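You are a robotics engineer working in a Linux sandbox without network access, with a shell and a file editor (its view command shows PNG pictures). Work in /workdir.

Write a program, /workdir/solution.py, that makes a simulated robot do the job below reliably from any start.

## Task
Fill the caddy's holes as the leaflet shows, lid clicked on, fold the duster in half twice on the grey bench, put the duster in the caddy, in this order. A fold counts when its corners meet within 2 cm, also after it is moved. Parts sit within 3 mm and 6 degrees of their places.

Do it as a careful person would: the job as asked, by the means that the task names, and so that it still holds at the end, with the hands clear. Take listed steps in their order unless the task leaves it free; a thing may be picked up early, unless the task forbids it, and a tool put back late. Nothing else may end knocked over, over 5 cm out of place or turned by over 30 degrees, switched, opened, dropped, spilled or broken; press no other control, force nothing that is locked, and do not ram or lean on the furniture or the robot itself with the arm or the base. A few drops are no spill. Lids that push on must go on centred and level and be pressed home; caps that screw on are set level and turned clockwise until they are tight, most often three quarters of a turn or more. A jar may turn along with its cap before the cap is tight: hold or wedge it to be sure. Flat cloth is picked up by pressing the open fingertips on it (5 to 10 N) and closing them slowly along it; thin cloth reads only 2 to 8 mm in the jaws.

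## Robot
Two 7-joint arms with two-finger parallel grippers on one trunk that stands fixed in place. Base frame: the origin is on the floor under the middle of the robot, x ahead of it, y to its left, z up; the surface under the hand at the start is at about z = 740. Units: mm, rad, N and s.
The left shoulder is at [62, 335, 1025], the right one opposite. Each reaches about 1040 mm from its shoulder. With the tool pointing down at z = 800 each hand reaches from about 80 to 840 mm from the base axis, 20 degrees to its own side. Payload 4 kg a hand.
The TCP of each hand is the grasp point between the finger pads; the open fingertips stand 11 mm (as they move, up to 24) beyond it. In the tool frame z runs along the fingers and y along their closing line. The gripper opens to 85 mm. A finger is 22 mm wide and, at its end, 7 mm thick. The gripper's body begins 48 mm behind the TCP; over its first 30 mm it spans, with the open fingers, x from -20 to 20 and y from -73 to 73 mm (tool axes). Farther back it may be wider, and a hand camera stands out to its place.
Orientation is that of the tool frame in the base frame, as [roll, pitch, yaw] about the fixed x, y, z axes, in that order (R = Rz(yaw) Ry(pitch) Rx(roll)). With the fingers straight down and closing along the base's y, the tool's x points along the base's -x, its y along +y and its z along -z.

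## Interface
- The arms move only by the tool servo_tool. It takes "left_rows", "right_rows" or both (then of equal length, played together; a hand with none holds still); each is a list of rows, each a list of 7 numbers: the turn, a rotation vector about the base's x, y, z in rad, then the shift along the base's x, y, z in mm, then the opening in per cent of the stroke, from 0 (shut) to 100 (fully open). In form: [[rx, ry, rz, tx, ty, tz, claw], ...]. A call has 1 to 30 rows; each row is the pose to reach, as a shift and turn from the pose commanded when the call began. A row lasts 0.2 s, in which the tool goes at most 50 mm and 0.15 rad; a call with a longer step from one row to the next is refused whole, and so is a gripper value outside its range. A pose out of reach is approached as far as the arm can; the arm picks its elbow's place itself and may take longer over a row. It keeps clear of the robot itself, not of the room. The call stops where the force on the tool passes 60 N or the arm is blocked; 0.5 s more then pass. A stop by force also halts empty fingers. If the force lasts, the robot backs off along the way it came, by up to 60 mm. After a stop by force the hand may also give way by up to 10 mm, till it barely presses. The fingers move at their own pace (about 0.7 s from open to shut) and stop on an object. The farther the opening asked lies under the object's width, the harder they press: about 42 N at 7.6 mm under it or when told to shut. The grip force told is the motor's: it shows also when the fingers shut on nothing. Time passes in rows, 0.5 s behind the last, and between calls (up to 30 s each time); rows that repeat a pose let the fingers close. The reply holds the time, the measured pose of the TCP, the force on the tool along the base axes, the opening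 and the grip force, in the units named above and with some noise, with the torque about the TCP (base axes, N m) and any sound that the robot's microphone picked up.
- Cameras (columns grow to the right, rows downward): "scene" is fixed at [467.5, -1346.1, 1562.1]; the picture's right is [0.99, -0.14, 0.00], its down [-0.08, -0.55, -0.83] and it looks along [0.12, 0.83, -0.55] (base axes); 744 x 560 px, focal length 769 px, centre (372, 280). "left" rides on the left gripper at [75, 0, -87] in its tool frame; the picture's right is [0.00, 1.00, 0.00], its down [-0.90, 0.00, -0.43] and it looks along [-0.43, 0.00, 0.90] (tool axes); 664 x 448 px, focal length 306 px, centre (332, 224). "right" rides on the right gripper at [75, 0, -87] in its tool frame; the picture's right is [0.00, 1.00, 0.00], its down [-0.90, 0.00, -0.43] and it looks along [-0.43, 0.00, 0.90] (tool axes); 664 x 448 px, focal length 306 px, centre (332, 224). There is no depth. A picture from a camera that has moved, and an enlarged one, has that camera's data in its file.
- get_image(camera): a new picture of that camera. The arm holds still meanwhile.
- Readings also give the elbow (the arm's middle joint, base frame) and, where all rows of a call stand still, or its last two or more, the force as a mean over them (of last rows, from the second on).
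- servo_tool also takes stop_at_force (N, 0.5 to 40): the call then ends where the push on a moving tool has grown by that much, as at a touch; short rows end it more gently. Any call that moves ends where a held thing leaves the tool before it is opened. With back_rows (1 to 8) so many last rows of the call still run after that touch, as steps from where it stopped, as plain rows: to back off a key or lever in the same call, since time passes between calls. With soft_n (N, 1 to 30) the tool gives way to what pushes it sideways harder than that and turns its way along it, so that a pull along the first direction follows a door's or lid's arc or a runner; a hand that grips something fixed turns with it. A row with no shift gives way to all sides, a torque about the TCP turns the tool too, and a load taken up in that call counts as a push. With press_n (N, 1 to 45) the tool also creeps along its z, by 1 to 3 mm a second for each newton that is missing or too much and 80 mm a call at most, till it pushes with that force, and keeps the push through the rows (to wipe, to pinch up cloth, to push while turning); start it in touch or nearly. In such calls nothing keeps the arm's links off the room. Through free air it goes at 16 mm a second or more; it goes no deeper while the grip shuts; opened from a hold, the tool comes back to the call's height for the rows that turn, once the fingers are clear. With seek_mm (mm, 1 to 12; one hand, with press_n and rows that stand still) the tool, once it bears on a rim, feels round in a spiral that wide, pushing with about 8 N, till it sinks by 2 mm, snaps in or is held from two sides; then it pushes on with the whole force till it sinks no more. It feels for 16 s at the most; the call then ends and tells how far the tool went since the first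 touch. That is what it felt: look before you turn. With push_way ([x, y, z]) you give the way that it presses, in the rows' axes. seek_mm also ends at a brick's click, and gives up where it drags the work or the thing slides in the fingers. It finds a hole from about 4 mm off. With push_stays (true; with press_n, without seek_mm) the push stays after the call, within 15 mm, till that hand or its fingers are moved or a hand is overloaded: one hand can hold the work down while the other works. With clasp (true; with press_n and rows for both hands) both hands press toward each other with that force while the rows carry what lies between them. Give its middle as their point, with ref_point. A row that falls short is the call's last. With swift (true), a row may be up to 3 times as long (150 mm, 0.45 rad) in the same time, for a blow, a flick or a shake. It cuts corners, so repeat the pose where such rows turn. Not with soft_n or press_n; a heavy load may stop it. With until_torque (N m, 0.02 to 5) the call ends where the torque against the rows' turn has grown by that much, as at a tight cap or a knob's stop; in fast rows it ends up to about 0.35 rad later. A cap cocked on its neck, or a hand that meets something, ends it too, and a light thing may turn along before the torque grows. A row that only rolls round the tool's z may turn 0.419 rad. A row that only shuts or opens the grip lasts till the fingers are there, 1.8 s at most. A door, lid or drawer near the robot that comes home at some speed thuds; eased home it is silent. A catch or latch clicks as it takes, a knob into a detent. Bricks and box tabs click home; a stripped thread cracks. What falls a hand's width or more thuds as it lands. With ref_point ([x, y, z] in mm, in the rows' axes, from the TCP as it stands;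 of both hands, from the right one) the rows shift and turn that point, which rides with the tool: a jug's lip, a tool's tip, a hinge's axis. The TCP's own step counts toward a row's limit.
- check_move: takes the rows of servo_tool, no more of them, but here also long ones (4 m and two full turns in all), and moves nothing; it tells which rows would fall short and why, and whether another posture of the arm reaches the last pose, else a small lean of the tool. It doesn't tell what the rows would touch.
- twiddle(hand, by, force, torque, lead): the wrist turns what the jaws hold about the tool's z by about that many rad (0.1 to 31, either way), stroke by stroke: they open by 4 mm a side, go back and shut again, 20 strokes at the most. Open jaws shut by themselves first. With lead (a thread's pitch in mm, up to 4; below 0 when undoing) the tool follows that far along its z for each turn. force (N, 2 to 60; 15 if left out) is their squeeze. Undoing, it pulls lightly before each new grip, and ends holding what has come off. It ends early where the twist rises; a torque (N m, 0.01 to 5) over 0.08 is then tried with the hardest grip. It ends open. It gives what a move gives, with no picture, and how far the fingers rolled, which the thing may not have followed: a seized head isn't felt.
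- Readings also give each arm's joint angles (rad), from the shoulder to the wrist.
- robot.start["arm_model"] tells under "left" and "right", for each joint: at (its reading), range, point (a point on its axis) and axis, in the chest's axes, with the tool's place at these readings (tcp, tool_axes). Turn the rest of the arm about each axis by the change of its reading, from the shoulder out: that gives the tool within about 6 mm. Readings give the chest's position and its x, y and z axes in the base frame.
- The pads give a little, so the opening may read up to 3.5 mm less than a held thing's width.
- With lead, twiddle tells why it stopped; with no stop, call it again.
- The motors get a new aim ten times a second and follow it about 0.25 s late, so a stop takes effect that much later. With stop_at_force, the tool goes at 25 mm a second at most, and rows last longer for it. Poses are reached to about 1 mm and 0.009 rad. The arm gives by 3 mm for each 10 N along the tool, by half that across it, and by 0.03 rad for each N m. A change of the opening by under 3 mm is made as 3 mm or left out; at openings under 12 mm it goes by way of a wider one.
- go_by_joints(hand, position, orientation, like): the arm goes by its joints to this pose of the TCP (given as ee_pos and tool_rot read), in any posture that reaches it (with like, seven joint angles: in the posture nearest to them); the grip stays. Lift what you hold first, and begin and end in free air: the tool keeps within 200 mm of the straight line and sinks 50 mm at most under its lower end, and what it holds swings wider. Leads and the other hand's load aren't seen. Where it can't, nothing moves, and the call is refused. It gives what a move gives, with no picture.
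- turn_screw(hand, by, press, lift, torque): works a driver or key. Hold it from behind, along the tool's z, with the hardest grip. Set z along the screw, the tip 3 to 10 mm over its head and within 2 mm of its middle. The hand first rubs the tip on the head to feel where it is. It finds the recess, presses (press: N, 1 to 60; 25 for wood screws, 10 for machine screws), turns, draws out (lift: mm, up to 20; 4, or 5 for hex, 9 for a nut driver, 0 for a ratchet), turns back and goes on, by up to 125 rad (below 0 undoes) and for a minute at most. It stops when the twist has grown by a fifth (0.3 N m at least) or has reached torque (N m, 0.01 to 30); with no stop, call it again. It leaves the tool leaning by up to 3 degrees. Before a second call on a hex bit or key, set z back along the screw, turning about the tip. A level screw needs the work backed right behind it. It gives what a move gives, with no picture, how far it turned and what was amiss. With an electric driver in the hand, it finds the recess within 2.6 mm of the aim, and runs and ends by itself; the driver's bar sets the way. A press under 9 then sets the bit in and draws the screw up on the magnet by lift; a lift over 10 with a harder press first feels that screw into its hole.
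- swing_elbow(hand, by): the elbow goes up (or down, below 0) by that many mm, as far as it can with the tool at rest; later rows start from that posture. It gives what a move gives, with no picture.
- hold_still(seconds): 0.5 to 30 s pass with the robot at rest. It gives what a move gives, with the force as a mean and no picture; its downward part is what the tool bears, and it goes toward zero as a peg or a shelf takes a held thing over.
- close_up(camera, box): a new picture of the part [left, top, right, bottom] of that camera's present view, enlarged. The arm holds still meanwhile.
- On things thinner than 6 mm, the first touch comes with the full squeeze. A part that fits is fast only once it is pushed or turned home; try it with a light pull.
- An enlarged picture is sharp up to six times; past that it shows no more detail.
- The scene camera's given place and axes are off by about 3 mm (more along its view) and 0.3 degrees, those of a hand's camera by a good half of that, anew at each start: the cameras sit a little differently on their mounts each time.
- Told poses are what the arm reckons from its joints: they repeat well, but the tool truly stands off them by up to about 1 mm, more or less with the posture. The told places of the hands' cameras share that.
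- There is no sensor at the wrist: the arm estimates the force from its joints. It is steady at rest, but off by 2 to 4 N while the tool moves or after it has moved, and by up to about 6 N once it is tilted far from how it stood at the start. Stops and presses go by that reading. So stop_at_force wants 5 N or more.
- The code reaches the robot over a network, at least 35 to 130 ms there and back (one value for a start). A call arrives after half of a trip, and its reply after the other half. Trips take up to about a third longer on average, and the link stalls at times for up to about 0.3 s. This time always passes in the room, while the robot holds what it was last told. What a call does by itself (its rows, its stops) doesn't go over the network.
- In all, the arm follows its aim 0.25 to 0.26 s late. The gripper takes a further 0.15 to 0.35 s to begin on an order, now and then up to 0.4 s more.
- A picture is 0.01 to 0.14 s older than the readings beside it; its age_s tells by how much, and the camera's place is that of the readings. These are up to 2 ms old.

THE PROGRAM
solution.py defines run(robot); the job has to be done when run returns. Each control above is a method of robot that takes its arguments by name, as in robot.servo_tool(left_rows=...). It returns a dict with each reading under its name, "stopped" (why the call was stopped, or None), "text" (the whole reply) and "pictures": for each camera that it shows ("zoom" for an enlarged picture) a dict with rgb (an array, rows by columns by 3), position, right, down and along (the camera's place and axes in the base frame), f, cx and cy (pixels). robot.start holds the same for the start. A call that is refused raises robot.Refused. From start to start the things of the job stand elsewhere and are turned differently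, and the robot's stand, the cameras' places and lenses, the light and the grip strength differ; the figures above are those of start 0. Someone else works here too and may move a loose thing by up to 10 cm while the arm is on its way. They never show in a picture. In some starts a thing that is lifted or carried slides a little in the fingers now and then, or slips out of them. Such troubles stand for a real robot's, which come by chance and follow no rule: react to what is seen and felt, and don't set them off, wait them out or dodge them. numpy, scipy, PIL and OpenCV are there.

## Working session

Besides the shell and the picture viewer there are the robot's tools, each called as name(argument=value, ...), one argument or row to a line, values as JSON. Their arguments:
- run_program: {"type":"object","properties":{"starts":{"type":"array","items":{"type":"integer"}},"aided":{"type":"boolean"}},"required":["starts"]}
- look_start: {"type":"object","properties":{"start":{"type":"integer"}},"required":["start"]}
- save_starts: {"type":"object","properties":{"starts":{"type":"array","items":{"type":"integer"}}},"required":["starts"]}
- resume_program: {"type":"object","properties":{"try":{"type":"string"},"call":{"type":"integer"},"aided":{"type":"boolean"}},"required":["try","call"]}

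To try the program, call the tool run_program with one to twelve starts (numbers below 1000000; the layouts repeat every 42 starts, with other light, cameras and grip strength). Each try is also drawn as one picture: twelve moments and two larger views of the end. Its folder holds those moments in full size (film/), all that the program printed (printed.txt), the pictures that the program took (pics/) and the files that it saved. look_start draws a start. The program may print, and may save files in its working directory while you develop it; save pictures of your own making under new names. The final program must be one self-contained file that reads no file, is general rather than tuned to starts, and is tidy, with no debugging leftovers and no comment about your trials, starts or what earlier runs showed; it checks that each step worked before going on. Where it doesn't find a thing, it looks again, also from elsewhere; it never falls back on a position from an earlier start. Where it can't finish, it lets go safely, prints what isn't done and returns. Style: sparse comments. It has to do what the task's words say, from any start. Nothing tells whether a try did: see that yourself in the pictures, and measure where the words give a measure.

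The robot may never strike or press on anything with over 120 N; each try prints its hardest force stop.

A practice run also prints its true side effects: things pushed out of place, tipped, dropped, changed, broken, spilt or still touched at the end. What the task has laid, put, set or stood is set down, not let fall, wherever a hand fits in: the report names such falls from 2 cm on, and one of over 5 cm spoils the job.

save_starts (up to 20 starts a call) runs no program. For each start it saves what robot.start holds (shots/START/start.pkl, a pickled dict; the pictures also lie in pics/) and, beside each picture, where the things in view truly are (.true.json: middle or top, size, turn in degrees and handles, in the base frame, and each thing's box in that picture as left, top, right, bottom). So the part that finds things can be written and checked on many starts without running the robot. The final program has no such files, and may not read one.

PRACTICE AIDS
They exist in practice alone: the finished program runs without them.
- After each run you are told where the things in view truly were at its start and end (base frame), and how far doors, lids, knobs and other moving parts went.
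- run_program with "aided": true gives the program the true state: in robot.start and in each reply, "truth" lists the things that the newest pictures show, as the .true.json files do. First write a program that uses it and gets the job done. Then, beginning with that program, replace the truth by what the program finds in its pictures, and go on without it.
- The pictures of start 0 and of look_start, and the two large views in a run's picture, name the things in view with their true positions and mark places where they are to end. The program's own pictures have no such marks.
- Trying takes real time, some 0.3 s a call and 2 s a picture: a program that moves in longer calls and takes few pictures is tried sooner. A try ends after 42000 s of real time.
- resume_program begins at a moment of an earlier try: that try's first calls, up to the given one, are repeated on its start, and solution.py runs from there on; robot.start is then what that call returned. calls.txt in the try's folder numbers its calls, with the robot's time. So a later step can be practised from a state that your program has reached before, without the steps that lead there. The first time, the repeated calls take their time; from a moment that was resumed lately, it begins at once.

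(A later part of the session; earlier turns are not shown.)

```bash
cd /workdir && cat src/b_vision.py
```

```text
class View:
    """A picture with its camera. Its tones are log red/green, blue/green and brightness against the bench."""

    def __init__(self, picture, cast=None):
        self.rgb = np.ascontiguousarray(picture["rgb"], np.uint8)
        self.origin = np.array(picture["position"], float)
        self.frame = np.array([picture["right"], picture["down"], picture["along"]], float).T
        self.f = float(picture["f"])
        self.centre = np.array([picture["cx"], picture["cy"]], float) - 0.5
        self.size = np.array(self.rgb.shape[1::-1])
        self.open = np.ones(self.rgb.shape[:2], np.float32)
        self.log = np.log(self.rgb.astype(np.float32) + 8)
        self.tensors = {}
        self.balance(cast)

    def balance(self, cast, bench=None):
        red, green, blue = cv2.split(cv2.GaussianBlur(self.log, (0, 0), 0.8))
        tones = np.dstack([red - green, blue - green, green])
        low, high = bench or ((400, -600), (800, 500))
        pixels = np.dstack(np.meshgrid(np.arange(0, self.size[0], 6), np.arange(0, self.size[1], 6)))
        ground = self.on_level(pixels, BENCH_Z)[..., :2]
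        some = tones[::6, ::6]
        grey = np.all(np.abs(some[..., :2] - (0 if cast is None else cast)) < (0.14 if cast is None else 0.06), -1)
        grey &= some[..., 2] > 4.2
        chosen = grey & np.all((ground > low) & (ground < high), -1)
        if chosen.sum() < 100:
            chosen = grey if grey.sum() >= 100 else np.ones_like(grey)
        usual = np.median(some[chosen], 0)
        self.cast = usual[:2] if cast is None else cast
        self.tones = tones - np.float32([*self.cast, usual[2]])

    def ride(self, pos, axes, width, offset):
        """Corrects the place of a hand's camera and blanks out its own fingers."""
        self.origin = self.origin + axes @ offset
        half, tip = width / 2, fingertip(width)
        boxes = [((-12, 12), (half - 1, half + 10), (tip - 40, tip + 1)),
                 ((-12, 12), (half, half + 16), (tip - 45, tip - 6)),
                 ((-19, 19), (half + 2, half + 36), (tip - 62, tip - 37)),
                 ((-20, 20), (0, 75), (-70, -47))]
        for box, side in itertools.product(boxes, (1, -1)):
            self.blank(pos + (lattice(*box) * [1, side, 1]) @ axes.T)

    def blank(self, points):
        """Leaves out the part of the picture that a convex thing with these points covers."""
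        pixels = np.clip(self.project(points), -5000, 5000).astype(np.int32)
        self.open = cv2.fillConvexPoly(self.open.copy(), cv2.convexHull(pixels), 0.0)

    def without(self, things, heap=()):
        """This view with these things left out, and the yellow that reaches these places on the bench."""
        view = copy.copy(self)
        if len(heap):
            labels = cv2.connectedComponents(cv2.dilate(self.yellow().astype(np.uint8), np.ones((3, 3))))[1]
            pixels = self.project(np.c_[heap, np.full(len(heap), BENCH_Z + 14)])
            columns, rows = pixels[np.all((pixels > 0) & (pixels < self.size - 1), 1)].astype(int).T
            view.open = self.open * ~(np.isin(labels, labels[rows, columns]) & (labels > 0))
        for points in things:
            if np.all((points - self.origin) @ self.frame[:, 2] > 5):
                view.blank(points)
        return view

    def yellow(self):
        """Where the picture shows the duster."""
        red, blue, light = cv2.split(self.tones)
        sure = (blue < -0.6) & (red < 0.4) & (light > -0.9) & (self.open > 0)
        likely = (blue < -0.33 - 0.3 * np.maximum(red - 0.1, 0)) & (red < 0.42)
        count, labels = cv2.connectedComponents(likely.astype(np.uint8), connectivity=4)
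        votes = np.bincount(labels[sure], minlength=count)
        return likely & (votes > max(30, 0.03 * votes.max()))[labels]

    def project(self, points):
        local = (np.asarray(points) - self.origin) @ self.frame
        return self.f * local[..., :2] / np.maximum(local[..., 2:], 1e-3) + self.centre

    def rays(self, pixels):
        flat = (np.asarray(pixels, float) - self.centre) / self.f
        return np.concatenate([flat, np.ones_like(flat[..., :1])], -1) @ self.frame.T

    def on_level(self, pixels, z):
        rays = self.rays(pixels)
        return self.origin + rays * (z - self.origin[2]) / np.minimum(rays[..., 2:], -1e-3)

    def scale(self, point):
        """Pixels to a millimetre at this point."""
        return self.f / max((np.asarray(point) - self.origin) @ self.frame[:, 2], 30.0)

    def shows(self, points):
        return sample(self.open, self.project(points)) > 0.9

    def tensor(self, blur):
        step = max(0, round(2 * math.log2(max(blur, 0.1) / 0.8)))
        if step not in self.tensors:
            blur = 0.8 * 2 ** (step / 2)
            fine = max(0.7, blur / 2)
            smooth = cv2.GaussianBlur(self.log, (0, 0), fine)
            gx, gy = (cv2.Sobel(smooth, cv2.CV_32F, i, 1 - i, scale=0.125) for i in (1, 0))
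            products = np.dstack([(a * b).mean(2) for a, b in ((gx, gx), (gx, gy), (gy, gy))])
            self.tensors[step] = cv2.GaussianBlur(products, (0, 0), blur) * 9 * math.hypot(fine, 0.8) * blur
        return self.tensors[step]


def sample(image, pixels):
    flat = np.clip(np.reshape(pixels, (-1, 2)), -9, 9999).astype(np.float32)
    padded = np.resize(flat, (-(-len(flat) // 500), 500, 2))
    values = cv2.remap(image, padded, None, cv2.INTER_LINEAR).reshape(-1, *image.shape[2:])
    return values[:len(flat)].reshape(np.shape(pixels)[:-1] + image.shape[2:])


TONES = {
    "red": ((0.55, -0.35, -1.5), (1.0, 0.05, 0.0)),
    "white": ((-0.04, -0.07, 0.3), (0.05, 0.04, 1.5)),
    "pale": ((-0.03, -0.14, 0.0), (0.06, 0.03, 1.5)),
    "cream": ((-0.02, -0.25, 0.25), (0.1, -0.04, 1.5)),
    "blue": ((-1.2, 0.15, -1.5), (-0.1, 0.9, 0.1)),
    "bristle": ((0.05, -0.24, -1.4), (0.16, -0.07, 0.0)),
    "brass": ((0.1, -0.9, -1.2), (0.3, -0.4, 0.4)),
    "handle": ((0.19, -0.4, -1.5), (0.5, -0.1, -0.1)),
    "steel": ((-0.03, -0.13, -0.4), (0.06, 0.04, 1.5)),
    "tray": ((0.08, -0.33, -0.3), (0.19, -0.19, 0.7)),
    "block": ((0.14, -0.26, -0.7), (0.42, -0.03, 0.1)),
    "bench": ((-0.04, -0.03, -0.5), (0.02, 0.08, 0.25)),
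}


def likeness(tones, low, high):
    outside = np.maximum(np.maximum(low - tones, tones - high), 0) / np.float32([0.04, 0.04, 0.15])
    return np.exp(-0.5 * (outside ** 2).sum(-1))


class Shape:
    """The edges and coloured spots of a thing, in a frame at the middle of its foot."""

    def __init__(self, profile=()):
        self.profile = np.array(profile, float)
        self.edges = np.zeros((0, 4, 3))
        self.spots = np.zeros((0, 4, 3))

    def edge(self, points, tangents, face, other_face):
        rows = np.stack(np.broadcast_arrays(points, tangents, face, other_face), 1)
        self.edges = np.concatenate([self.edges, rows])
        return self

    def line(self, a, b, count, face=UP, other_face=UP):
        a, b = np.array(a, float), np.array(b, float)
        return self.edge(a + np.outer((np.arange(count) + 0.5) / count, b - a), unit(b - a), face, other_face)

    def frame(self, middle, half, z, count):
        corners = [at(np.add(middle, np.multiply(half, s)), z) for s in ((1, 1), (-1, 1), (-1, -1), (1, -1))]
        for k in range(4):
            self.line(corners[k - 1], corners[k], count)
        return self

    def ring(self, radius, z, count, end=0, middle=(0, 0)):
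        """A circle on the side of a round thing, or at its upper (1) or lower (-1) end."""
        out = np.array([at(way(a), 0) for a in (np.arange(count) + 0.5) * 2 * math.pi / count])
        return self.edge(at(middle, z) + radius * out, np.cross(UP, out), out, end * UP if end else out)

    def spot(self, tone, points, facing=UP):
        rows = np.stack(np.broadcast_arrays(np.atleast_2d(points), unit(facing), *TONES[tone]), 1)
        self.spots = np.concatenate([self.spots, rows])
        return self

    def facing(self, view, origins, axes):
        """The camera's place in the thing's frame; a round thing is spun to face it."""
        eye = np.einsum("nij,ni->nj", axes, view.origin - origins)
        if not len(self.profile):
            return eye, axes
        spun = axes @ turn(np.outer(np.arctan2(eye[:, 1], eye[:, 0]), UP))
        return np.stack([np.hypot(eye[:, 0], eye[:, 1]), 0 * eye[:, 0], eye[:, 2]], 1), spun

    def covered(self, points, eye):
        """Whether the top of a round thing hides these points."""
        if not len(self.profile):
            return np.zeros(points.shape[:2], bool)
        radius, top = self.profile[-1]
        sight = eye[:, None] - points
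        share = (top - points[..., 2]) / np.maximum(sight[..., 2], 1e-3)
        crossing = points[..., :2] + share[..., None] * sight[..., :2]
        return (points[..., 2] < top - 12) & ((crossing ** 2).sum(-1) < (radius - 0.3) ** 2)

    def outline(self, view, origins, axes, every=1):
        eye, axes = self.facing(view, origins, axes)
        points, tangents, face, other_face = self.edges[::every].transpose(1, 0, 2)
        seen = np.maximum(eye @ face.T - (points * face).sum(1), eye @ other_face.T - (points * other_face).sum(1)) > 0
        points, tangents = (np.broadcast_to(a, (len(eye),) + a.shape) for a in (points, tangents))
        if len(self.profile) and self.profile[-1, 1] > 20:
            z = np.repeat(np.arange(4, self.profile[-1, 1] - 2, 6 * every), 2)
            radius = np.interp(z, self.profile[:, 1], self.profile[:, 0])
            angle = np.arccos(np.minimum(radius / np.maximum(eye[:, :1], 1e-3), 1)) * np.resize([1, -1], len(z))
            sides = np.stack(np.broadcast_arrays(radius * np.cos(angle), radius * np.sin(angle), z), -1)
            points = np.concatenate([points, sides], 1)
            tangents = np.concatenate([tangents, np.broadcast_to(UP, sides.shape)], 1)
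            seen = np.concatenate([seen, eye[:, :1] > radius + 0.1 * np.abs(eye[:, 2:])], 1)
        back = axes.transpose(0, 2, 1)
        return origins[:, None] + points @ back, tangents @ back, seen & ~self.covered(points, eye)

    def edge_votes(self, view, origins, axes, blur, every=1):
        points, tangents, seen = self.outline(view, origins, axes, every)
        pixels = view.project(points)
        dx, dy = np.moveaxis(view.project(points + tangents) - pixels, -1, 0)
        xx, xy, yy = np.moveaxis(sample(view.tensor(blur * view.scale(origins.mean(0))), pixels), -1, 0)
        crosswise = np.maximum(xx * dy * dy - 2 * xy * dx * dy + yy * dx * dx, 0) / (dx * dx + dy * dy + 1e-9)
        strength = np.maximum(np.sqrt(crosswise) - np.sqrt(np.maximum(xx + yy - crosswise, 0)), 0)
        weight = seen * sample(view.open, pixels)
        return (weight * strength / (strength + 0.15)).mean(1), weight.mean(1)

    def tone_votes(self, view, origins, axes):
        eye, axes = self.facing(view, origins, axes)
        points, facing, low, high = self.spots.transpose(1, 0, 2)
        seen = eye @ facing.T - (points * facing).sum(1) > 0.2 * np.linalg.norm(eye, axis=1, keepdims=True)
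        points = np.broadcast_to(points, (len(eye),) + points.shape)
        pixels = view.project(origins[:, None] + points @ axes.transpose(0, 2, 1))
        weight = (seen & ~self.covered(points, eye)) * sample(view.open, pixels)
        return (weight * likeness(sample(view.tones, pixels), low, high)).mean(1), weight.mean(1)

    def tone_score(self, views, origins, axes):
        votes, weight = np.sum([self.tone_votes(view, origins, axes) for view in views], 0)
        return votes / np.maximum(weight, 0.25)

    def edge_score(self, views, origins, axes, blur, every=1):
        votes, weight = np.sum([self.edge_votes(view, origins, axes, blur, every) for view in views], 0)
        return votes / np.maximum(weight, 0.2)

    def score(self, views, origins, axes, blur, every=1):
        return self.edge_score(views, origins, axes, blur, every) * (0.2 + 0.8 * self.tone_score(views, origins, axes))


def standing(z=BENCH_Z, rest=np.eye(3), pivot=(0, 0, 0)):
    """Makes rows of x, y and yaw into poses of a thing with its pivot at height z, a number or a function of rows."""
    def poses(rows):
        axes = turn(np.outer(rows[:, 2], UP)) @ rest
        heights = z(rows) if callable(z) else np.full(len(rows), z)
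        return np.c_[rows[:, :2], heights] - axes @ np.asarray(pivot, float), axes
    return poses


def lattice(*ranges):
    return np.stack(np.meshgrid(*ranges, indexing="ij"), -1).reshape(-1, len(ranges)).astype(float)


def refine(shape, views, poses, row, units, coarse, fine=0.5):
    """Climbs to the best pose near row, in steps and with a blur that shrink from coarse to fine."""
    near = [0, -0.5, 0.5, -1, 1, -1.7, 1.7][:{1: 7, 2: 7, 3: 5}.get(np.count_nonzero(units), 3)]
    moves = lattice(*[np.array(near) * u if u else [0] for u in units])
    row, step = np.array(row, float), float(coarse)
    for _ in range(60):
        judge = shape.score if step > 2.5 else shape.edge_score
        index = int(np.argmax(judge(views, *poses(row + 1.5 * step * moves), max(step, fine))))
        row = row + 1.5 * step * moves[index]
        if index == 0:
            step /= 2
            if step < fine / 10:
                break
    return row, float(shape.score(views, *poses(row[None]), fine)[0])


def search(shape, views, poses, rows, units, coarse, fine=0.5, tries=3):
    """The best pose among and between these rows, and its score."""
    def in_chunks(function, some):
        return np.concatenate([function(*poses(c)) for c in np.array_split(some, len(some) // 4000 + 1)])

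    tones = in_chunks(lambda *pose: shape.tone_score(views, *pose), rows)
    rows = rows[tones >= 0.7 * tones.max() - 0.05] if tones.max() > 0.15 else rows[:1]
    if len(rows) > 1500:
        rows = rows[np.argsort(-in_chunks(lambda *pose: shape.score(views, *pose, coarse, 4), rows))[:1500]]
    scores = in_chunks(lambda *pose: shape.score(views, *pose, coarse), rows)
    found = []
    while len(rows) and len(found) < tries:
        row = rows[np.argmax(scores)]
        found.append(refine(shape, views, poses, row, units, coarse, fine))
        apart = np.linalg.norm(rows[:, :2] - row[:2], axis=1) > 4 * coarse
        rows, scores = rows[apart], scores[apart]
    return max(found, key=lambda pair: pair[1])


PAD_BIAS = np.array([-0.1, 0.0, -0.2])
FRONT = (1, 0, 0)
BENCH_HALF = np.array([360.0, 620.0])
BLOCK_TOP, CADDY_FLOOR, TRAY_TOP = BENCH_Z + 22, BENCH_Z + 6, BENCH_Z + 34
TRAY_MIDDLE = np.array([0.0, 42.0])
HOLES = {"can": np.array([-74.0, -113.0]), "stick": np.array([-8.0, -113.0]),
         "bar": np.array([43.0, -113.0]), "brush": np.array([90.0, -113.0])}


def bar_shape():
    shape = Shape().spot("red", [(x, y, 62) for x in (-7, 7) for y in (-7, 7)])
    for k in range(4):
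        out, side = at(way(k * math.pi / 2), 0), at(way((k + 1) * math.pi / 2), 0)
        shape.line(11.7 * out - 10 * side + 61.7 * UP, 11.7 * out + 10 * side + 61.7 * UP, 5, out, UP)
        shape.line(11.7 * out - 10 * side + 0.3 * UP, 11.7 * out + 10 * side + 0.3 * UP, 4, out, -UP)
        shape.line(11.7 * (out + side), 11.7 * (out + side) + 62 * UP, 7, out, side)
        shape.spot("red", [12 * out + z * UP for z in (8, 30, 52)], out)
    return shape


def block_shape(holes=tuple(HOLES)):
    shape = Shape().spot("block", [(x, y, 22) for x in (-106, -36, 18, 68, 106) for y in (-145, -95)])
    shape.line((-113, -155, 22), (113, -155, 22), 16)
    for x in (-113, 113):
        shape.line((x, -155, 22), (x, -78, 22), 7)
    for name, radius, count in (("can", 27, 28), ("stick", 14, 20), ("brush", 9, 20)):
        if name in holes:
            shape.ring(radius, 22, count, 1, HOLES[name])
    return shape.frame(HOLES["bar"], (13, 13), 22, 6) if "bar" in holes else shape


def caddy_shape():
    shape = block_shape().frame(TRAY_MIDDLE, (113, 113), 34, 12).frame(TRAY_MIDDLE, (105, 105), 34, 8)
    return shape.spot("tray", [(x, 42 + y, 6) for x in (-75, 0, 75) for y in (-75, 0, 75)])


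def leaflet_point(x, rise):
    return np.array([x, -96 + 153 * rise, 5 + 259 * rise])


def leaflet_shape():
    shape, face = Shape(), unit([0, -259, 153])
    corners = [leaflet_point(*c) for c in ((-210, 0), (210, 0), (210, 1), (-210, 1))]
    for k in range(4):
        shape.line(corners[k - 1], corners[k], 14, face, face)
    return shape.spot("white", [leaflet_point(x, r) for x in (-195, -100, 0, 100, 195) for r in (0.05, 0.45, 0.93)], face)


def bench_shape():
    x, y = BENCH_HALF
    shape = Shape().line((-x, -y, 0), (-x, y, 0), 50).line((-x, y, 0), (x / 2, y, 0), 25)
    shape.line((-x, -y, 0), (x / 2, -y, 0), 25)
    return shape.spot("bench", [(u, v, 0) for u in (15 - x, 120 - x, 0) for v in np.linspace(15 - y, y - 15, 7)])


SHAPES = {
    "can": Shape([(26, 0), (26, 33), (25.2, 34), (25.2, 42)]).ring(25, 42, 40, 1).ring(26, 0.5, 16, -1)
    .spot("cream", [(-8, 0, 38), (10, 0, 38), (0, 14, 38), (0, -14, 38)])
    .spot("blue", [(26, 0, 15), (26, 0, 28), (22.5, 13, 22), (22.5, -13, 22), (26, 0, 5)], FRONT)
    .spot("steel", [(25, 0, 38)], FRONT),
    "lid": Shape([(27, 0), (26.5, 11)]).ring(26, 10.3, 40, 1).ring(27, 1, 40, -1)
    .spot("steel", [(0, 0, 11), (18, 0, 11), (-18, 0, 11), (0, 18, 11), (0, -18, 11)]),
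    "stick": Shape([(13, 0), (13, 56)]).ring(12.6, 55.5, 28, 1).ring(12.8, 0.5, 16, -1)
    .spot("white", [(6, 0, 56), (-6, 6, 56), (-6, -6, 56)]).spot("pale", [(13, 0, z) for z in (18, 32, 46)], FRONT),
    "bar": bar_shape(),
    "brush": Shape([(8, 0), (8, 18), (10, 32), (10, 46), (8, 51), (8, 58), (12.2, 80)]).ring(12.1, 80, 28, 1)
    .ring(7.3, 0.6, 14, -1).ring(8.3, 50, 12).spot("bristle", [(5, 0, 80), (-4, 4, 80), (-4, -4, 80)])
    .spot("handle", [(9, 0, 26), (10, 0, 40)], FRONT).spot("brass", [(8, y, 54) for y in (-3, 0, 3)], FRONT)
    .spot("bristle", [(9.5, 0, 66), (11, 0, 74)], FRONT),
}
PARTS = tuple(SHAPES)


def pad_shape(width):
    """The outline of the finger pads in the tool frame, as the hand's own camera sees it."""
    shape, tip = Shape(), fingertip(width)
    for y in (width / 2, -width / 2):
        out = math.copysign(1, y)
        shape.line((10, y + 1.5 * out, tip - 2.7), (10, y + 6 * out, tip - 2.7), 12, FRONT, FRONT)
        shape.line((11, y + 6.3 * out, tip - 14), (11, y + 6.3 * out, tip - 6), 8, FRONT, FRONT)
        shape.line((-11, y, tip - 30), (-11, y, tip - 7), 12, FRONT, FRONT)
        shape.line((-5, y, tip), (5, y, tip), 12, FRONT, FRONT)
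    return shape


def mount_offset(views, width):
    """Where a hand's camera truly sits against its told place, from the sight of its fingers."""
    shape, shift = pad_shape(width), np.zeros(3)
    views = [copy.copy(view) for view in views]
    for view in views:
        view.open = np.ones_like(view.open)
    for step, reach in ((1.0, 6), (0.3, 4), (0.08, 4)):
        shifts = shift + step * lattice(*[np.arange(-reach, reach + 1)] * 3)
        votes = 0
        for view in views:
            axes = view.frame @ CAMERA_AXES.T
            origins = view.origin - (CAMERA_AT + shifts) @ axes.T
            votes += shape.edge_votes(view, origins, np.broadcast_to(axes, (len(shifts), 3, 3)), max(0.6 * step, 0.25))[0]
        shift = shifts[np.argmax(votes)]
    return shift - PAD_BIAS
```

```bash
cd /workdir && cat src/c_world.py
```

```text
SIZES = {"can": (26.0, 42.0), "lid": (27.0, 11.0), "stick": (13.0, 56.0), "bar": (16.0, 62.0), "brush": (12.0, 83.0)}
# For each part: its width in the jaws, the height on it that is gripped, and how far the fingertips pass that.
GRIPS = {"can": (52.0, 30.0, 8.5), "lid": (53.5, 6.5, 4.2), "stick": (26.0, 40.0, 14.0),
         "bar": (24.0, 43.0, 15.0), "brush": (20.0, 39.0, 14.0)}
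PARK = {hand: (np.array([385.0, 510.0 * SIDE[hand], 950.0]), tool_axes(0.0)) for hand in HANDS}


def hand_balls(width):
    """Balls (x, y, z, radius) that fill a hand, in its tool frame; the first sixteen are the pads."""
    half, tip = width / 2, fingertip(width)
    finger = [(x, half + 3, tip - z, 5) for x in (-6, 6) for z in (5, 14, 23, 32)]
    links = [(0, half + 7, tip - 26, 9), (0, 46, -78, 21), (0, 15, -68, 20), (55, 28, -148, 24)]
    links += [ball for x in (-6, 6) for ball in ((x, half + 18, tip - 50, 14), (x, half / 2 + 36, -56, 15))]
    body = [(80, 0, -97, 23), (-42, 0, -95, 24), (0, 0, -310, 56)] + [(0, 0, -z, 43) for z in range(118, 300, 32)]
    mirrored = [[(x, y * side, z, r) for x, y, z, r in balls for side in (1, -1)] for balls in (finger, links)]
    return np.array(mirrored[0] + mirrored[1] + body, float)


def placed(balls, pos, axes):
    return np.c_[pos + balls[:, :3] @ axes.T, balls[:, 3]]


def forearm_balls(hand, joints):
    points = chain(hand, joints)[0]
    return np.c_[np.linspace(points[5], points[3], 6), np.linspace(55, 70, 6)]


def box_distance(*overhangs):
    overhangs = np.stack(np.broadcast_arrays(*overhangs))
    return np.linalg.norm(np.maximum(overhangs, 0), axis=0) + np.minimum(overhangs.max(0), 0)


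def into(frame, points):
    """The two level coordinates of points in a frame given as x, y and yaw."""
    off = np.asarray(points)[..., :2] - frame[:2]
    return off @ way(frame[2]), off @ across(way(frame[2]))


def out_of(frame, points):
    points = np.array(points, float)
    points[..., :2] = frame[:2] + points[..., :2] @ np.array([way(frame[2]), across(way(frame[2]))])
    return points


def part_hull(name, origin, axes, margin=2.0):
    radius, height = SIZES[name]
    return origin + np.array([at((radius + margin) * way(a), z) for a in np.arange(0, 6.28, 0.4)
                              for z in (-margin, height + margin)]) @ axes.T


def part_balls(name, origin, axes):
    radius, height = SIZES[name]
    if name in ("can", "lid"):
        balls = [(*(radius - 5) * way(a), z, 5) for a in np.arange(0, 6.28, 0.785) for z in (5, height - 5)]
    else:
        balls = [(0, 0, z, radius) for z in np.linspace(radius, height - radius, 4)]
    return placed(np.array(balls, float), origin, axes)


def is_lying(axes):
    return abs(axes[2, 2]) < 0.5


def resting(name, ground, lying):
    """Makes rows of x, y and yaw into poses of a part that stands, or lies with its top towards yaw."""
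    width, height, _ = GRIPS[name]
    if lying:
        return standing(lambda rows: ground(rows) + width / 2, turn([0, math.pi / 2, 0]), height * UP)
    return standing(ground)


def pose_of(poses, row):
    origins, axes = poses(np.array([row], float))
    return origins[0], axes[0]


def row_of(name, origin, axes):
    return at(origin + GRIPS[name][1] * axes[:, 2], bearing(axes[:, 2 if is_lying(axes) else 0]))


class Workplace:
    """What stands where, and how the hands get about among it."""

    def __init__(self, rig):
        self.rig = rig
        self.bench = self.caddy = self.leaflet = None
        self.parts = {}
        self.heap = np.zeros((0, 2))

    def bench_margin(self, points):
        u, v = into(self.bench, points)
        return np.minimum(BENCH_HALF[0] - np.abs(u), BENCH_HALF[1] - np.abs(v))

    def ground(self, points):
        """The height that a thing at these places rests on."""
        u, v = into(self.caddy, points)
        return np.where((np.abs(u) < 113) & (np.abs(v) < 155), np.where(v < -71, BLOCK_TOP, CADDY_FLOOR), BENCH_Z)

    def caddy_distance(self, points):
        u, v = into(self.caddy, points)
        tray = np.maximum(np.abs(u), np.abs(v - TRAY_MIDDLE[1]))
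        return np.minimum(box_distance(np.abs(u) - 113, np.abs(v + 113) - 42, points[..., 2] - BLOCK_TOP),
                          box_distance(np.abs(tray - 109) - 4, points[..., 2] - TRAY_TOP))

    def leaflet_distance(self, points):
        u, v = into(self.leaflet, points)
        height = points[..., 2] - BENCH_Z
        return box_distance(np.abs(u) - 214, np.max([0.5 * height - 0.866 * (v + 104), height - 270, v - 100], 0))

    def room_on_bench(self, points):
        """How far these places on the bench are from its edges, the caddy and the leaflet."""
        u, v = into(self.caddy, points)
        p, q = into(self.leaflet, points)
        return np.min([self.bench_margin(points), box_distance(np.abs(u) - 113, np.abs(v) - 155),
                       box_distance(np.abs(p) - 214, np.maximum(-104 - q, q - 400))], 0)

    def arm_balls(self, hand):
        rig = self.rig
        return np.r_[placed(hand_balls(rig.width(hand)), rig.pos(hand), rig.axes(hand)), forearm_balls(hand, rig.joints(hand))]

    def clearance(self, balls, skip=(), others=None):
        """The least distance from these balls to anything but the bench, the duster and the skipped things."""
        points, radii = balls[:, :3], balls[:, 3]
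        u, v = into(self.bench, points)
        distances = [self.leaflet_distance(points), BENCH_HALF[0] + 50 - u, BENCH_HALF[1] + 180 - v]
        if "caddy" not in skip and self.caddy is not None:
            distances.append(self.caddy_distance(points))
        for name, (origin, axes) in self.parts.items():
            if name not in skip:
                radius, height = SIZES[name]
                x, y, z = ((points - origin) @ axes).T
                distances.append(box_distance(np.hypot(x, y) - radius, np.abs(z - height / 2) - height / 2))
        if others is not None:
            distances.append((np.linalg.norm(points[:, None] - others[:, :3], axis=2) - others[:, 3]).min(1) - 25)
        return float((np.min(distances, 0) - radii).min())

    def heap_distance(self, balls):
        if not len(self.heap):
            return 999.0
        level = np.linalg.norm(balls[:, None, :2] - self.heap, axis=2).min(1)
        return float((box_distance(level - 4, balls[:, 2] - BENCH_Z - 60) - balls[:, 3]).min())

    def route(self, hand, pos, axes, balls, loaded):
        """The fault and the waypoints of the best way to a pose; a load stays low, over the bench and beside the duster."""
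        rig = self.rig
        start, others = rig.pos(hand), self.arm_balls(OTHER[hand])

        def room(pose):
            now = placed(balls, *pose)
            return min(self.clearance(now, others=others), self.heap_distance(now) + 10)

        def ease(joints):
            return min(self.clearance(forearm_balls(hand, joints), others=others) - 10, 60 * (1.25 - joint_strain(joints)))

        def footing(pose):
            below = at(pose[0] + 20 * pose[1][:, 2], BENCH_Z)
            return min(self.bench_margin(below), self.heap_distance(np.array([[*below, 0]])))

        ends = (start, rig.axes(hand)), (pos, axes)
        wanted = min(12.0 if loaded else 18.0, min(map(room, ends)) - 1)
        sure, easy = min(40.0, min(map(footing, ends)) - 1), min(0.0, ease(rig.joints(hand)) - 3)
        halfway, half_turned = next(rig.legs(hand, [(pos, axes)]))[0](0.5)
        outward = unit((halfway - SHOULDER[hand])[:2])
        upright = tool_axes(split_axes(half_turned)[0])
        best = math.inf, None
        for height, (radius, turned) in itertools.product(
                (0, 860, 915, 970, 1050), ((0, None), (520, half_turned), (400, half_turned), (630, half_turned), (520, upright))):
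            goals = [(at(start, height), None)] * bool(height > start[2] + 5)
            if radius:
                goals.append((at(SHOULDER[hand][:2] + radius * outward, max(height, halfway[2])), turned))
            goals += [(at(pos, height), axes)] * bool(height > pos[2] + 5) + [(pos, axes)]
            poses = rig.poses_along(hand, goals)
            fault = max(0, wanted - min(map(room, poses)))
            if loaded:
                fault += max(0, sure - min(map(footing, poses))) / 20
            if fault < best[0] - 0.1:
                fault += max(0, easy - min(map(ease, rehearse(hand, rig.joints(hand), poses))))
            if fault < best[0] - 0.1:
                best = fault, goals
            if fault < 0.1:
                break
        return best

    def travel(self, hand, pos, axes, claw=None, load=None):
        """Brings a hand through free air to a pose; load is balls in its tool frame."""
        rig = self.rig
        loaded = load is not None
        balls = np.concatenate([hand_balls(max(rig.width(hand), claw or 0))] + [load] * loaded)
        if rig.is_at(hand, pos, axes, 1.0) and claw in (None, rig.claw[hand]):
            return
        for attempt in range(3):
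            if attempt == 2 and not loaded:
                self.unwind(hand)
            self.straighten(hand, 40 if attempt == 0 else 2)
            fault, goals = self.route(hand, pos, axes, balls, loaded)
            if fault > 4:
                note("ROUTE fault", hand, attempt, float(fault), pos, rig.joints(hand))
            if fault > (4, 8, 16)[attempt]:
                continue
            held = rig.width(hand)
            rig.follow({hand: goals}, {hand: claw}, 140 if loaded else 185)
            if loaded and rig.width(hand) < held - 2.5:
                raise Failed("the load left the fingers")
            if rig.is_at(hand, pos, axes):
                return
        raise Failed(f"the {hand} hand did not reach its place")

    def straighten(self, hand, sag):
        """Brings an arm's elbow back up if it has sunk by more than sag."""
        rig = self.rig
        top = chain(hand, plain_posture(hand, rig.pos(hand), rig.axes(hand)))[0][3, 2]
        sunk = top - chain(hand, rig.joints(hand))[0][3, 2]
        if sunk > sag:
            with contextlib.suppress(rig.robot.Refused):
                rig.call("swing_elbow", hand=hand, by=float(sunk))

    def unwind(self, hand):
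        """Lifts an empty hand well clear and brings its arm back into the plain posture."""
        rig = self.rig
        rig.shift(hand, max(0.0, 1030 - rig.pos(hand)[2]) * UP)
        with contextlib.suppress(rig.robot.Refused):
            rig.unwind(hand, np.array([460.0, 310.0 * SIDE[hand], 1060.0]), tool_axes(0.0))

    def park(self, hand):
        if norm(self.rig.pos(hand) - PARK[hand][0]) > 10:
            self.travel(hand, *PARK[hand], claw=STROKE)

    def viewpoint(self, hand, point, height, unlike=()):
        """A pose from which a hand's camera looks down on a point, away from the given camera places."""
        outward = bearing(point - SHOULDER[hand])
        now = split_axes(self.rig.axes(hand))[0]
        others, balls = self.arm_balls(OTHER[hand]), hand_balls(STROKE)
        best = None
        for swing, pitch, scale in itertools.product(np.arange(-2.4, 2.5, 0.4), (-0.25, 0, 0.2, 0.45, 0.7), (1, 0.75)):
            axes = tool_axes(outward + swing, pitch)
            sight = axes @ CAMERA_AXES @ [0, -0.27, 1]
            camera = point + sight * scale * height / sight[2]
            pos = camera - axes @ CAMERA_AT
            effort = strain(hand, pos, axes)
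            cost = effort + 20 * max(effort - 0.9, 0) + 4 * norm(sight[:2]) ** 2 + 3 * (1 - scale)
            cost += 0.2 * abs(wrap(outward + swing - now)) + sum(max(0, 3 - norm(camera - u) / 50) for u in unlike)
            if best is None or cost < best[0]:
                cost += max(0, 25 - self.clearance(placed(balls, pos, axes), others=others))
            if best is None or cost < best[0]:
                best = cost, pos, axes
        return best[1:]

    def overlook(self, point, height=420.0, unlike=(), hand=None):
        point = at(point, BENCH_Z)
        hand = hand or ("left" if point[1] > 0 else "right")
        if abs(self.rig.pos(OTHER[hand])[1] - point[1]) < 330:
            self.park(OTHER[hand])
        self.travel(hand, *self.viewpoint(hand, point, height, unlike), claw=STROKE)
        return self.picture(hand)

    def picture(self, camera):
        view = self.rig.look(camera)
        view.balance(self.rig.cast.get(camera), self.bench_box())
        corners = lattice(*[(-0.9, 0.9)] * 3)
        balls = np.concatenate([self.arm_balls(hand) for hand in HANDS if hand != camera])
        return view.without([ball[:3] + ball[3] * corners for ball in balls])

    def bench_box(self):
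        return self.bench[:2] - BENCH_HALF, self.bench[:2] + [60, BENCH_HALF[1]]

    def survey(self):
        """Finds the bench, the leaflet and the caddy, and returns views of the bench."""
        rig = self.rig
        first = [rig.view_of(camera, rig.robot.start["pictures"][camera]) for camera in HANDS]
        views = []
        for x, y in ((530, 330), (560, 170), (500, 450)):
            rig.follow({hand: [(at((x, y * SIDE[hand]), 1075), tool_axes(0.0, 0.15))] for hand in HANDS})
            views += [rig.look(hand) for hand in HANDS]
            wide = first + views + [rig.look("scene")]
            if self.find_furniture(wide):
                break
        else:
            raise Failed("the bench and the leaflet were not found")
        for view in wide:
            view.balance(None, self.bench_box())
        for hand, view in zip(HANDS, views[-2:]):
            rig.cast[hand] = view.cast
            rig.mount[hand] = mount_offset([view, rig.peer(hand, rig.pos(hand), 45)], rig.width(hand))
        rig.cast["scene"] = wide[-1].cast
        views += [self.overlook(self.bench[:2] + [-170, y]) for y in (380, -40)]
        if not self.find_caddy(wide + views[-2:]):
            self.seek_caddy()
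        self.find_heap(views)
        return views

    def find_furniture(self, views):
        rows = lattice(np.arange(450, 1000, 7), np.arange(-550, 550, 7), [0])
        self.bench, bench_score = search(bench_shape(), views, standing(), rows, (1, 1, 0.001), 5, 2)
        rows = lattice(np.arange(0, 320, 20), np.arange(-440, 440, 20), np.arange(-2.17, -0.9, 0.12)) + self.bench
        self.leaflet, leaflet_score = search(leaflet_shape(), views, standing(), rows, (1, 1, 0.005), 10, 2)
        note("furniture", self.bench, bench_score, self.leaflet, leaflet_score)
        return bench_score > 0.25 and leaflet_score > 0.28

    def find_caddy(self, views):
        rows = lattice(np.arange(-270, 220, 16), np.arange(-540, 540, 16), np.arange(0, 6.28, 0.175)) + self.bench
        found, score = search(caddy_shape(), views, standing(), rows, (1, 1, 0.008), 8, 1.5)
        note("caddy", found, score)
        if score > 0.35:
            self.set_caddy(found)
        return score > 0.35

    def seek_caddy(self):
        places = [self.bench[:2] + [-120, y] for y in (-330, -100, 150, 400)]
        for place in places if self.caddy is None else [self.caddy[:2]] + places:
            if self.find_caddy([self.overlook(place)]):
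                return
        raise Failed("the caddy was not found")

    def set_caddy(self, frame):
        """Takes the caddy's new place, with the parts that are in it."""
        for name, (origin, axes) in self.parts.items():
            u, v = into(self.caddy, origin)
            if abs(u) < 113 and abs(v) < 155:
                self.parts[name] = out_of(frame, [u, v, origin[2]]), turn((frame[2] - self.caddy[2]) * UP) @ axes
        self.caddy = np.array(frame[:3])

    def find_heap(self, views):
        places = out_of(self.bench, lattice(np.arange(-380, 300, 6), np.arange(-640, 640, 6), [BENCH_Z + 14]))
        seen = sum(view.shows(places).astype(int) for view in views)
        yellow = sum(sample(view.yellow() * view.open, view.project(places)) for view in views)
        self.heap = places[(yellow > 0.6 * seen) & (seen > 0), :2]

    def hulls(self, but=None):
        """Points round the leaflet and round each known part."""
        board = [leaflet_point(x, rise) for x in (-218, 218) for rise in (-0.03, 1.02)] + [(218, 104, 0), (-218, 104, 0)]
        parts = [part_hull(name, *pose) for name, pose in self.parts.items() if name != but]
        return [out_of(self.leaflet, np.add(board, BENCH_Z * UP))] + parts

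    def spot_part(self, name, views, places, lying=False):
        """The score and the pose of the best match of a part at or between these places."""
        yaws = np.arange(0, 6.28, 0.314) if lying else (0, 0.52, 1.05) if name == "bar" else (0,)
        rows = np.concatenate([np.c_[places[:, :2], np.full(len(places), yaw)] for yaw in yaws])
        poses, spin = resting(name, self.ground, lying), 0.04 if lying else 0.07 * (name == "bar")
        row, score = search(SHAPES[name], [view.without(self.hulls(name), self.heap) for view in views], poses, rows, (1, 1, spin), 3, 1.2)
        note("spot", name, lying, row, score)
        return score, pose_of(poses, row)

    def find_parts(self, views):
        places = out_of(self.bench, lattice(np.arange(-345, 260, 4), np.arange(-605, 605, 4)))
        places = places[self.room_on_bench(places) > 5]
        views = [view.without([out_of(self.caddy, lattice((-115, 115), (-157, 157), (BENCH_Z, TRAY_TOP)))]) for view in views]
        for name in ("bar", "can", "stick", "lid", "brush"):
            score, pose = self.spot_part(name, views, places)
            if score > 0.33:
                self.parts[name] = pose

    def seek_part(self, name, near, empty):
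        """Looks for a part, standing or lying, first near a place and then all over, but not at the empty spots."""
        middles = [self.bench[:2] + [x, y] for x in (-200, 20) for y in (0, 380, -380)]
        for middle in middles if near is None else [near[:2]] + middles:
            with contextlib.suppress(Failed):
                views = [self.overlook(middle, 360)]
                views.append(self.overlook(middle, 360, [views[0].origin]))
                places = at(middle, BENCH_Z + 15) + lattice(np.arange(-220, 221, 4), np.arange(-240, 241, 4), [0])
                pixels = np.array([view.project(places) for view in views])
                inside = np.all((pixels > 35) & (pixels < views[0].size - 35), 2).any(0) & (self.bench_margin(places) > 8)
                for spot in empty:
                    inside &= np.linalg.norm(places[:, :2] - spot, axis=1) > 14
                rests = (False,) if name == "lid" else (False, True)
                score, pose = max((self.spot_part(name, views, places[inside], lying) for lying in rests), key=lambda match: match[0])
                if score > 0.33:
                    self.parts[name] = pose
                    return
        raise Failed(f"the {name} was not found")
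```

```bash
cd /workdir && cat solution.py tmp/stub_full.py dev/aids.py dev/load.py dev/folds.py dev/cl.sh tmp/z.py tmp/v.py dev/ed.py
```

```text
import os; os.environ['OPENBLAS_NUM_THREADS']='1'
import sys; sys.path.insert(0,'/workdir/dev')
import load; load.load(globals())
def run(robot):
    place=restore(robot); d=Duster(place); d.middle,line=place.extra; h,rig=d.hands,d.rig
    rig._sv=View(__import__('pickle').load(open('/workdir/shots/21/start.pkl','rb'))['pictures']['scene'])
    def Z(p,r=110):
        zoom_scene(rig,p,r); print(rig.width('left'),rig.width('right'),corners(rig).astype(int).tolist())
    e=expno(); away=(np.array([170.,-760,950]),tool_axes(-0.8))
    h.opening=84; hd=line[2]
    O=out_of(line,(62,0)); N=out_of(line,(-58,0))
    def pose(xy,z,head,pitch,w=3): return tip_pose(at(xy,740+z),tool_axes(head,pitch),w)
    if e==0:
        PARK['right']=away
        plan={'left':(at(O,hd+math.pi),tool_axes(hd+math.pi,0.3))}
        h.touch(plan,7); rig.jaws({'left':0},12,press_n=7,push_way=DOWN)
        rig.follow({'left':[pose(line,100,hd+math.pi,0.3),pose(line,230,hd+math.pi,0.1)]},speed=100); Z(at(line,870),130)
        rig.follow({'left':[pose(line,230,0,-0.3)]},speed=100); Z(at(line,870),130)
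        rig.follow({'left':[pose(line[:2]+[0,y],z,0,-0.3) for y,z in ((-130,200),(-60,160),(80,25),(110,4))]},speed=100); Z(at(line,750))
    else:
        plan={'left':(at(O,hd),tool_axes(hd,-0.35))}
        B=lambda z,w:pose(N+18*way(hd),z,hd+math.pi,-0.6,w)
        h.go({**h.over(plan,70),'right':pose(N-30*way(hd),70,hd+math.pi,-0.6,70)},84)
        for z,sp in ((7,80),(1,14)): rig.follow({'left':[h.over(plan,z)['left']]},speed=sp)
        rig.jaws({'left':84},1,press_n=7,push_way=DOWN); rig.jaws({'left':0},12,press_n=7,push_way=DOWN)
        h.lift(plan,60,50)
        rig.follow({'right':[B(50,70),B(5,70)]},{'right':70},60); rig.look('right')
        rig.play({'right':[(*B(5,w),w) for w in list(np.linspace(70,0,9))+[0,0]]}); rig.look('right'); print(rig.width('left'),rig.width('right'))
        plan={k:(at(h.tip(k),split_axes(rig.axes(k))[0]),None) for k in HANDS}
        start=at((plan['left'][0]+plan['right'][0])/2,hd-math.pi/2); goal=start+[50,0,0]
        d.trail(plan,start,goal,HALF,45,15)
        rig.jaws(dict.fromkeys(HANDS, 14), 1)
        rig.follow({hand: [(rig.pos(hand) + at(u * way(goal[2]), z), None) for u, z in ((10, 14), (50, 14), (55, 70))] for hand in HANDS},dict.fromkeys(HANDS, 30), 60)
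        h.go({'right':away},85); Z(at(line,750))
import os; os.environ['OPENBLAS_NUM_THREADS']='1'
import sys; sys.path.insert(0,'/workdir/dev')
import load; load.load(globals())
def run(robot):
    place=Workplace(Rig(robot))
    place.find_parts(place.survey())
    f=Filler(place)
    import io
    with contextlib.redirect_stdout(io.StringIO()):
        for n in PARTS:
            try: f.fit(n)
            except Failed as e: note('FAILED',e)
    for h in HANDS: place.park(h)
    checkpoint(place,'filled')
    d=Duster(place)
    try:
        line=d.spread(); checkpoint(place,'flat',(d.middle,line))
        line,size=d.fold(line,HALF); checkpoint(place,'once',(d.middle,line))
        line,size=d.fold(line+[0,0,math.pi/2],HALF/2); checkpoint(place,'twice',(d.middle,line))
        d.stow(line); place.overlook(d.middle,300); cnote(d,'LOOK end')
    except Failed as e: print(e); note('TROUBLE',e)
import time as _time, pickle as _pickle
np.set_printoptions(precision=1,suppress=True,linewidth=200)
def truth(rig,name):
    for t in rig.state.get('truth') or []:
        if t['name']==name: return t
def corners(rig):
    t=truth(rig,'duster')
    return None if t is None else np.array(t['own_corners'])
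def zoom_scene(rig,p,r=250):
    v=View(rig.robot.start['pictures']['scene']) if 'scene' in rig.robot.start['pictures'] else getattr(rig,'_sv',None) or rig.look('scene')
    rig._sv=v
    c=v.project(p); s=r*v.f/norm(p-v.origin)
    return rig.look('scene',[max(0,c[0]-s*1.33),max(0,c[1]-s),min(744,c[0]+s*1.33),min(560,c[1]+s)])
def show(rig,tag):
    t=truth(rig,'duster')
    print(tag,'t=%.0f'%rig.state['clock'],'real %.0f'%(_time.time()-_T0),'w',rig.width('left'),rig.width('right'),None if t is None else (np.array(t['own_corners']).astype(int).tolist(),t['lies_open'],{k:v for k,v in t.items() if k not in('name','centre','corners','own_corners','lies_open','box')}),rig.state['stopped'] or '')
_T0=_time.time()
_RIG=[None]
def note(*a):
    r=_RIG[0]
    s=' '.join(('%.2f'%x if isinstance(x,float) else np.array2string(x,precision=2 if abs(x).max()<20 else 1) if isinstance(x,np.ndarray) and x.size else str(x)) for x in a).replace('\n','')
    if r is None: print(s); return
    with open('notes.txt','a') as f: f.write('[%d t%.0f] %s\n'%(getattr(r,'_n',0),r.state.get('clock',0),s))
_STD=('clock','left_','right_','chest','left joints','right joints','taken')
_call0=Rig.call
def _call(self,name,**a):
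    _RIG[0]=self; self._n=getattr(self,'_n',0)+1; t0=_time.time()
    try: r=_call0(self,name,**a)
    except Exception as e:
        note('REFUSED',name,str(e)[:300]); raise
    extra=' | '.join(l for l in r['text'].split('\n') if not l.startswith(_STD) and 'times; it has' not in l and not (l.startswith('hardest press') and l==getattr(self,'_hp',None)))
    for l in r['text'].split('\n'):
        if l.startswith('hardest press'): self._hp=l
    hs=[h for h in HANDS if h+'_rows' in a or a.get('hand')==h]
    with open('trace.txt','a') as f:
        f.write('%d t%.1f (%.0fs) %s %s '%(self._n,self.state['clock'],_time.time()-_T0,name,{k:(len(v) if k.endswith('_rows') and isinstance(v,list) else v) for k,v in a.items()}))
        for h in hs:
            hd,ln=split_axes(self.axes(h)); f.write('%s %s hd%.0f lean%s w%.1f F%s J%s '%(h[0],self.pos(h),math.degrees(hd),np.round(np.degrees(ln)),self.width(h),self.force(h),np.array(self.state[h+'_joint angles'])))
        t=truth(self,'duster')
        if t and hs: f.write(' C%s'%np.array(t['own_corners']).astype(int).tolist())
        f.write(' '+extra+'\n')
    if extra and 'changed by as much as was asked' not in extra and not (extra.startswith('stops so far') and '|' not in extra): note('  >>',extra[:260])
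    if 'camera' in a:
        c=a['camera']
        with open('views.pkl','ab') as f: _pickle.dump((self._n,c,(self.pos(c),self.axes(c),self.width(c),self.mount[c]) if c in HANDS else None,self.cast.get(c),{k:v for k,v in self.state.items() if k not in('pictures','text','arm_model')}),f)
    return r
Rig.call=_call
def checkpoint(place,tag,extra=None):
    r=place.rig
    _pickle.dump(dict(n=r._n,extra=extra,sig=np.r_[r.pos('left'),r.pos('right'),r.state['clock']],lens={h:__import__('types').SimpleNamespace(size=v.size,f=v.f,centre=v.centre) for h,v in r.lens.items()},claw=r.claw,mount=r.mount,cast=r.cast,place={k:v for k,v in place.__dict__.items() if k!='rig'}),open('cp_%s.pkl'%tag,'wb'))
    note('CHECKPOINT',tag)
TN={'can':'blue polish can','lid':'can lid','stick':'white lime stick','bar':'red rouge bar','brush':'dabbing brush'}
def true_hold(rig,hand,name,origin,axes):
    t=truth(rig,TN[name])
    if not t: return ''
    d=np.array(t['centre'])-origin-SIZES[name][1]/2*axes[:,2]
    return 'TRUE(tool) %s tilt %s pitch %.1f'%(rig.axes(hand).T@d,t['tilt'],rig.axes(hand)[2,0])
def restore(robot):
    import glob
    for f in sorted(glob.glob('/workdir/runs/*/cp_*.pkl'))[::-1]:
        d=_pickle.load(open(f,'rb'))
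        if 'sig' in d and abs(np.array(d['sig'])-np.r_[robot.start['left_ee_pos'],robot.start['right_ee_pos'],robot.start['clock']]).max()<2.5:
            r=Rig(robot); r.claw,r.mount,r.cast,r.lens,r._n=d['claw'],d['mount'],d['cast'],d['lens'],d['n']
            p=Workplace(r); p.__dict__.update(d['place']); p.extra=d.get('extra'); _RIG[0]=r; note('restored',f); return p
def cnote(c,tag):
    t=truth(c.rig,'duster'); k=np.array(t['own_corners'])
    note(tag,k.astype(int).tolist(),'sides',[int(norm(k[i]-k[i-1])) for i in range(4)],'open',t['lies_open'],'top',t['top_z'],'w',c.rig.width('left'),c.rig.width('right'))
def startno():
    import os,re
    return int(re.search(r'start(\d+)',os.getcwd()).group(1))

def tipinfo(rig,t):
    k=corners(rig); d=np.linalg.norm(k[:,:2]-t[0],axis=1); j=int(d.argmin())
    return (j,int(d[j]),round(float(t[3]),1))
def expno():
    n=int(open('/workdir/tmp/exp').read()); open('/workdir/tmp/exp','w').write(str(n+1)); return n
import glob
G={'__name__':'sol'}
def load(g):
    for f in sorted(glob.glob('/workdir/src/*.py')):
        exec(compile(open(f).read(),f,'exec'),g)
    exec(compile(open('/workdir/dev/aids.py').read(),'aids','exec'),g)
import re,glob,sys,json,numpy as np
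for f in sorted(glob.glob(f'/workdir/runs/{sys.argv[1]}*/notes.txt')):
    t=open(f).read(); k=max(t.find('CHECKPOINT flat'),t.find('restored'))
    if k<0: continue
    out=[]
    for l in t[k:].split('\n'):
        m=re.match(r'\[(\d+) t\d+\] (\w+).*?(\[\[.*?\]\])',l)
        if m:
            c=np.array(json.loads(m[3])); d=[int(np.hypot(*(c[i]-c[i-1])[:2])) for i in range(4)]+[int(np.hypot(*(c[i]-c[i+2])[:2])) for i in range(2)]
            z='z'+','.join(str(v-740) for v in sorted(c[:,2])) if m[2]=='LOOK' else ''
            if m[2]=='hang': d=[int(np.linalg.norm(c[i]-c[i-1])) for i in range(4)]
            out.append('%s%s %s %s'%(m[2],m[1] if m[2]=='LOOK' else '',sorted(x for x in d if x<240),z))
        m=re.match(r'.*\] (pinched .*?\] \[.*?\]|box.*|TROUBLE.*|X .*)',l)
        if m: out.append(('\n  ' if 'pinched' in l else '')+m[1].replace('pinched','p'))
    print(f.split('/')[3],' | '.join(out).replace(', ',',').replace('  |',' |'))
#!/bin/bash
# compact cloth notes: dev/cl.sh runprefix [pattern]
P=${2:-"PASS\|pinched\|TROUB\|>>\|LOOK\|ROUTE\|SMOOTH\|CHECK"}
for r in /workdir/runs/$1*; do echo "== $(basename $r)"; sed -n '/CHECKPOINT filled\|restored/,$p' $r/notes.txt | tail -n +2 | grep "$P" | sed -e 's/ top .*//' -e 's/; the commanded.*//' -e 's/\(PASS.*\) | .*/\1/' -e 's/LOOK area \(....\).*/LOOK \1/' -e 's/^\[\([0-9]*\) t[0-9]*\]/\1/' -e 's/^[0-9]* PASS/P/' -e 's/the duster //' -e 's/stopped in row/row/' -e 's/the held thing left the tool/lost/' -e 's/  */ /g' -e 's/, /,/g' | tr '\n' '|' | sed 's/|\([0-9]* LOOK\)/\n\1/g' | cut -c1-${W:-230}; echo; done
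import sys; sys.path.insert(0,'/workdir/dev')
from env import *
ims=[]; k=int(sys.argv[1])
for r in sys.argv[3:]:
    L=[]
    for n,rec in sorted(runviews(r).items()):
        if rec[1] in os.environ.get('CAM','scene') and n>20:
            im=runview(r,n).rgb.copy(); cv2.putText(im,'%s %d'%(r,n),(4,32),0,1.1,(255,0,255),2); L.append(im)
    ims+=L+[0*L[0]]*(-len(L)%k) if L else []
sheet(ims,k,int(sys.argv[2]))
import sys; sys.path.insert(0,'/workdir/dev')
from env import *
ims=[]; k=int(sys.argv[3])
for r in sys.argv[4:]: 
    L=looks(r)[-k:]; ims+=L+[0*L[0]]*(k-len(L))
sheet(ims,int(sys.argv[1]),int(sys.argv[2]))
def sub(f,a,b,n=1):
    import glob
    if len(f)==1: f=glob.glob('/workdir/src/%s_*.py'%f)[0]
    s=open(f).read(); assert a in s,(f,a); open(f,'w').write(s.replace(a,b,n))
def between(f,a,b,new):
    import glob
    if len(f)==1: f=glob.glob('/workdir/src/%s_*.py'%f)[0]
    s=open(f).read(); i=s.index(a); j=s.index(b,i) if b else len(s); open(f,'w').write(s[:i]+new+s[j:])
```

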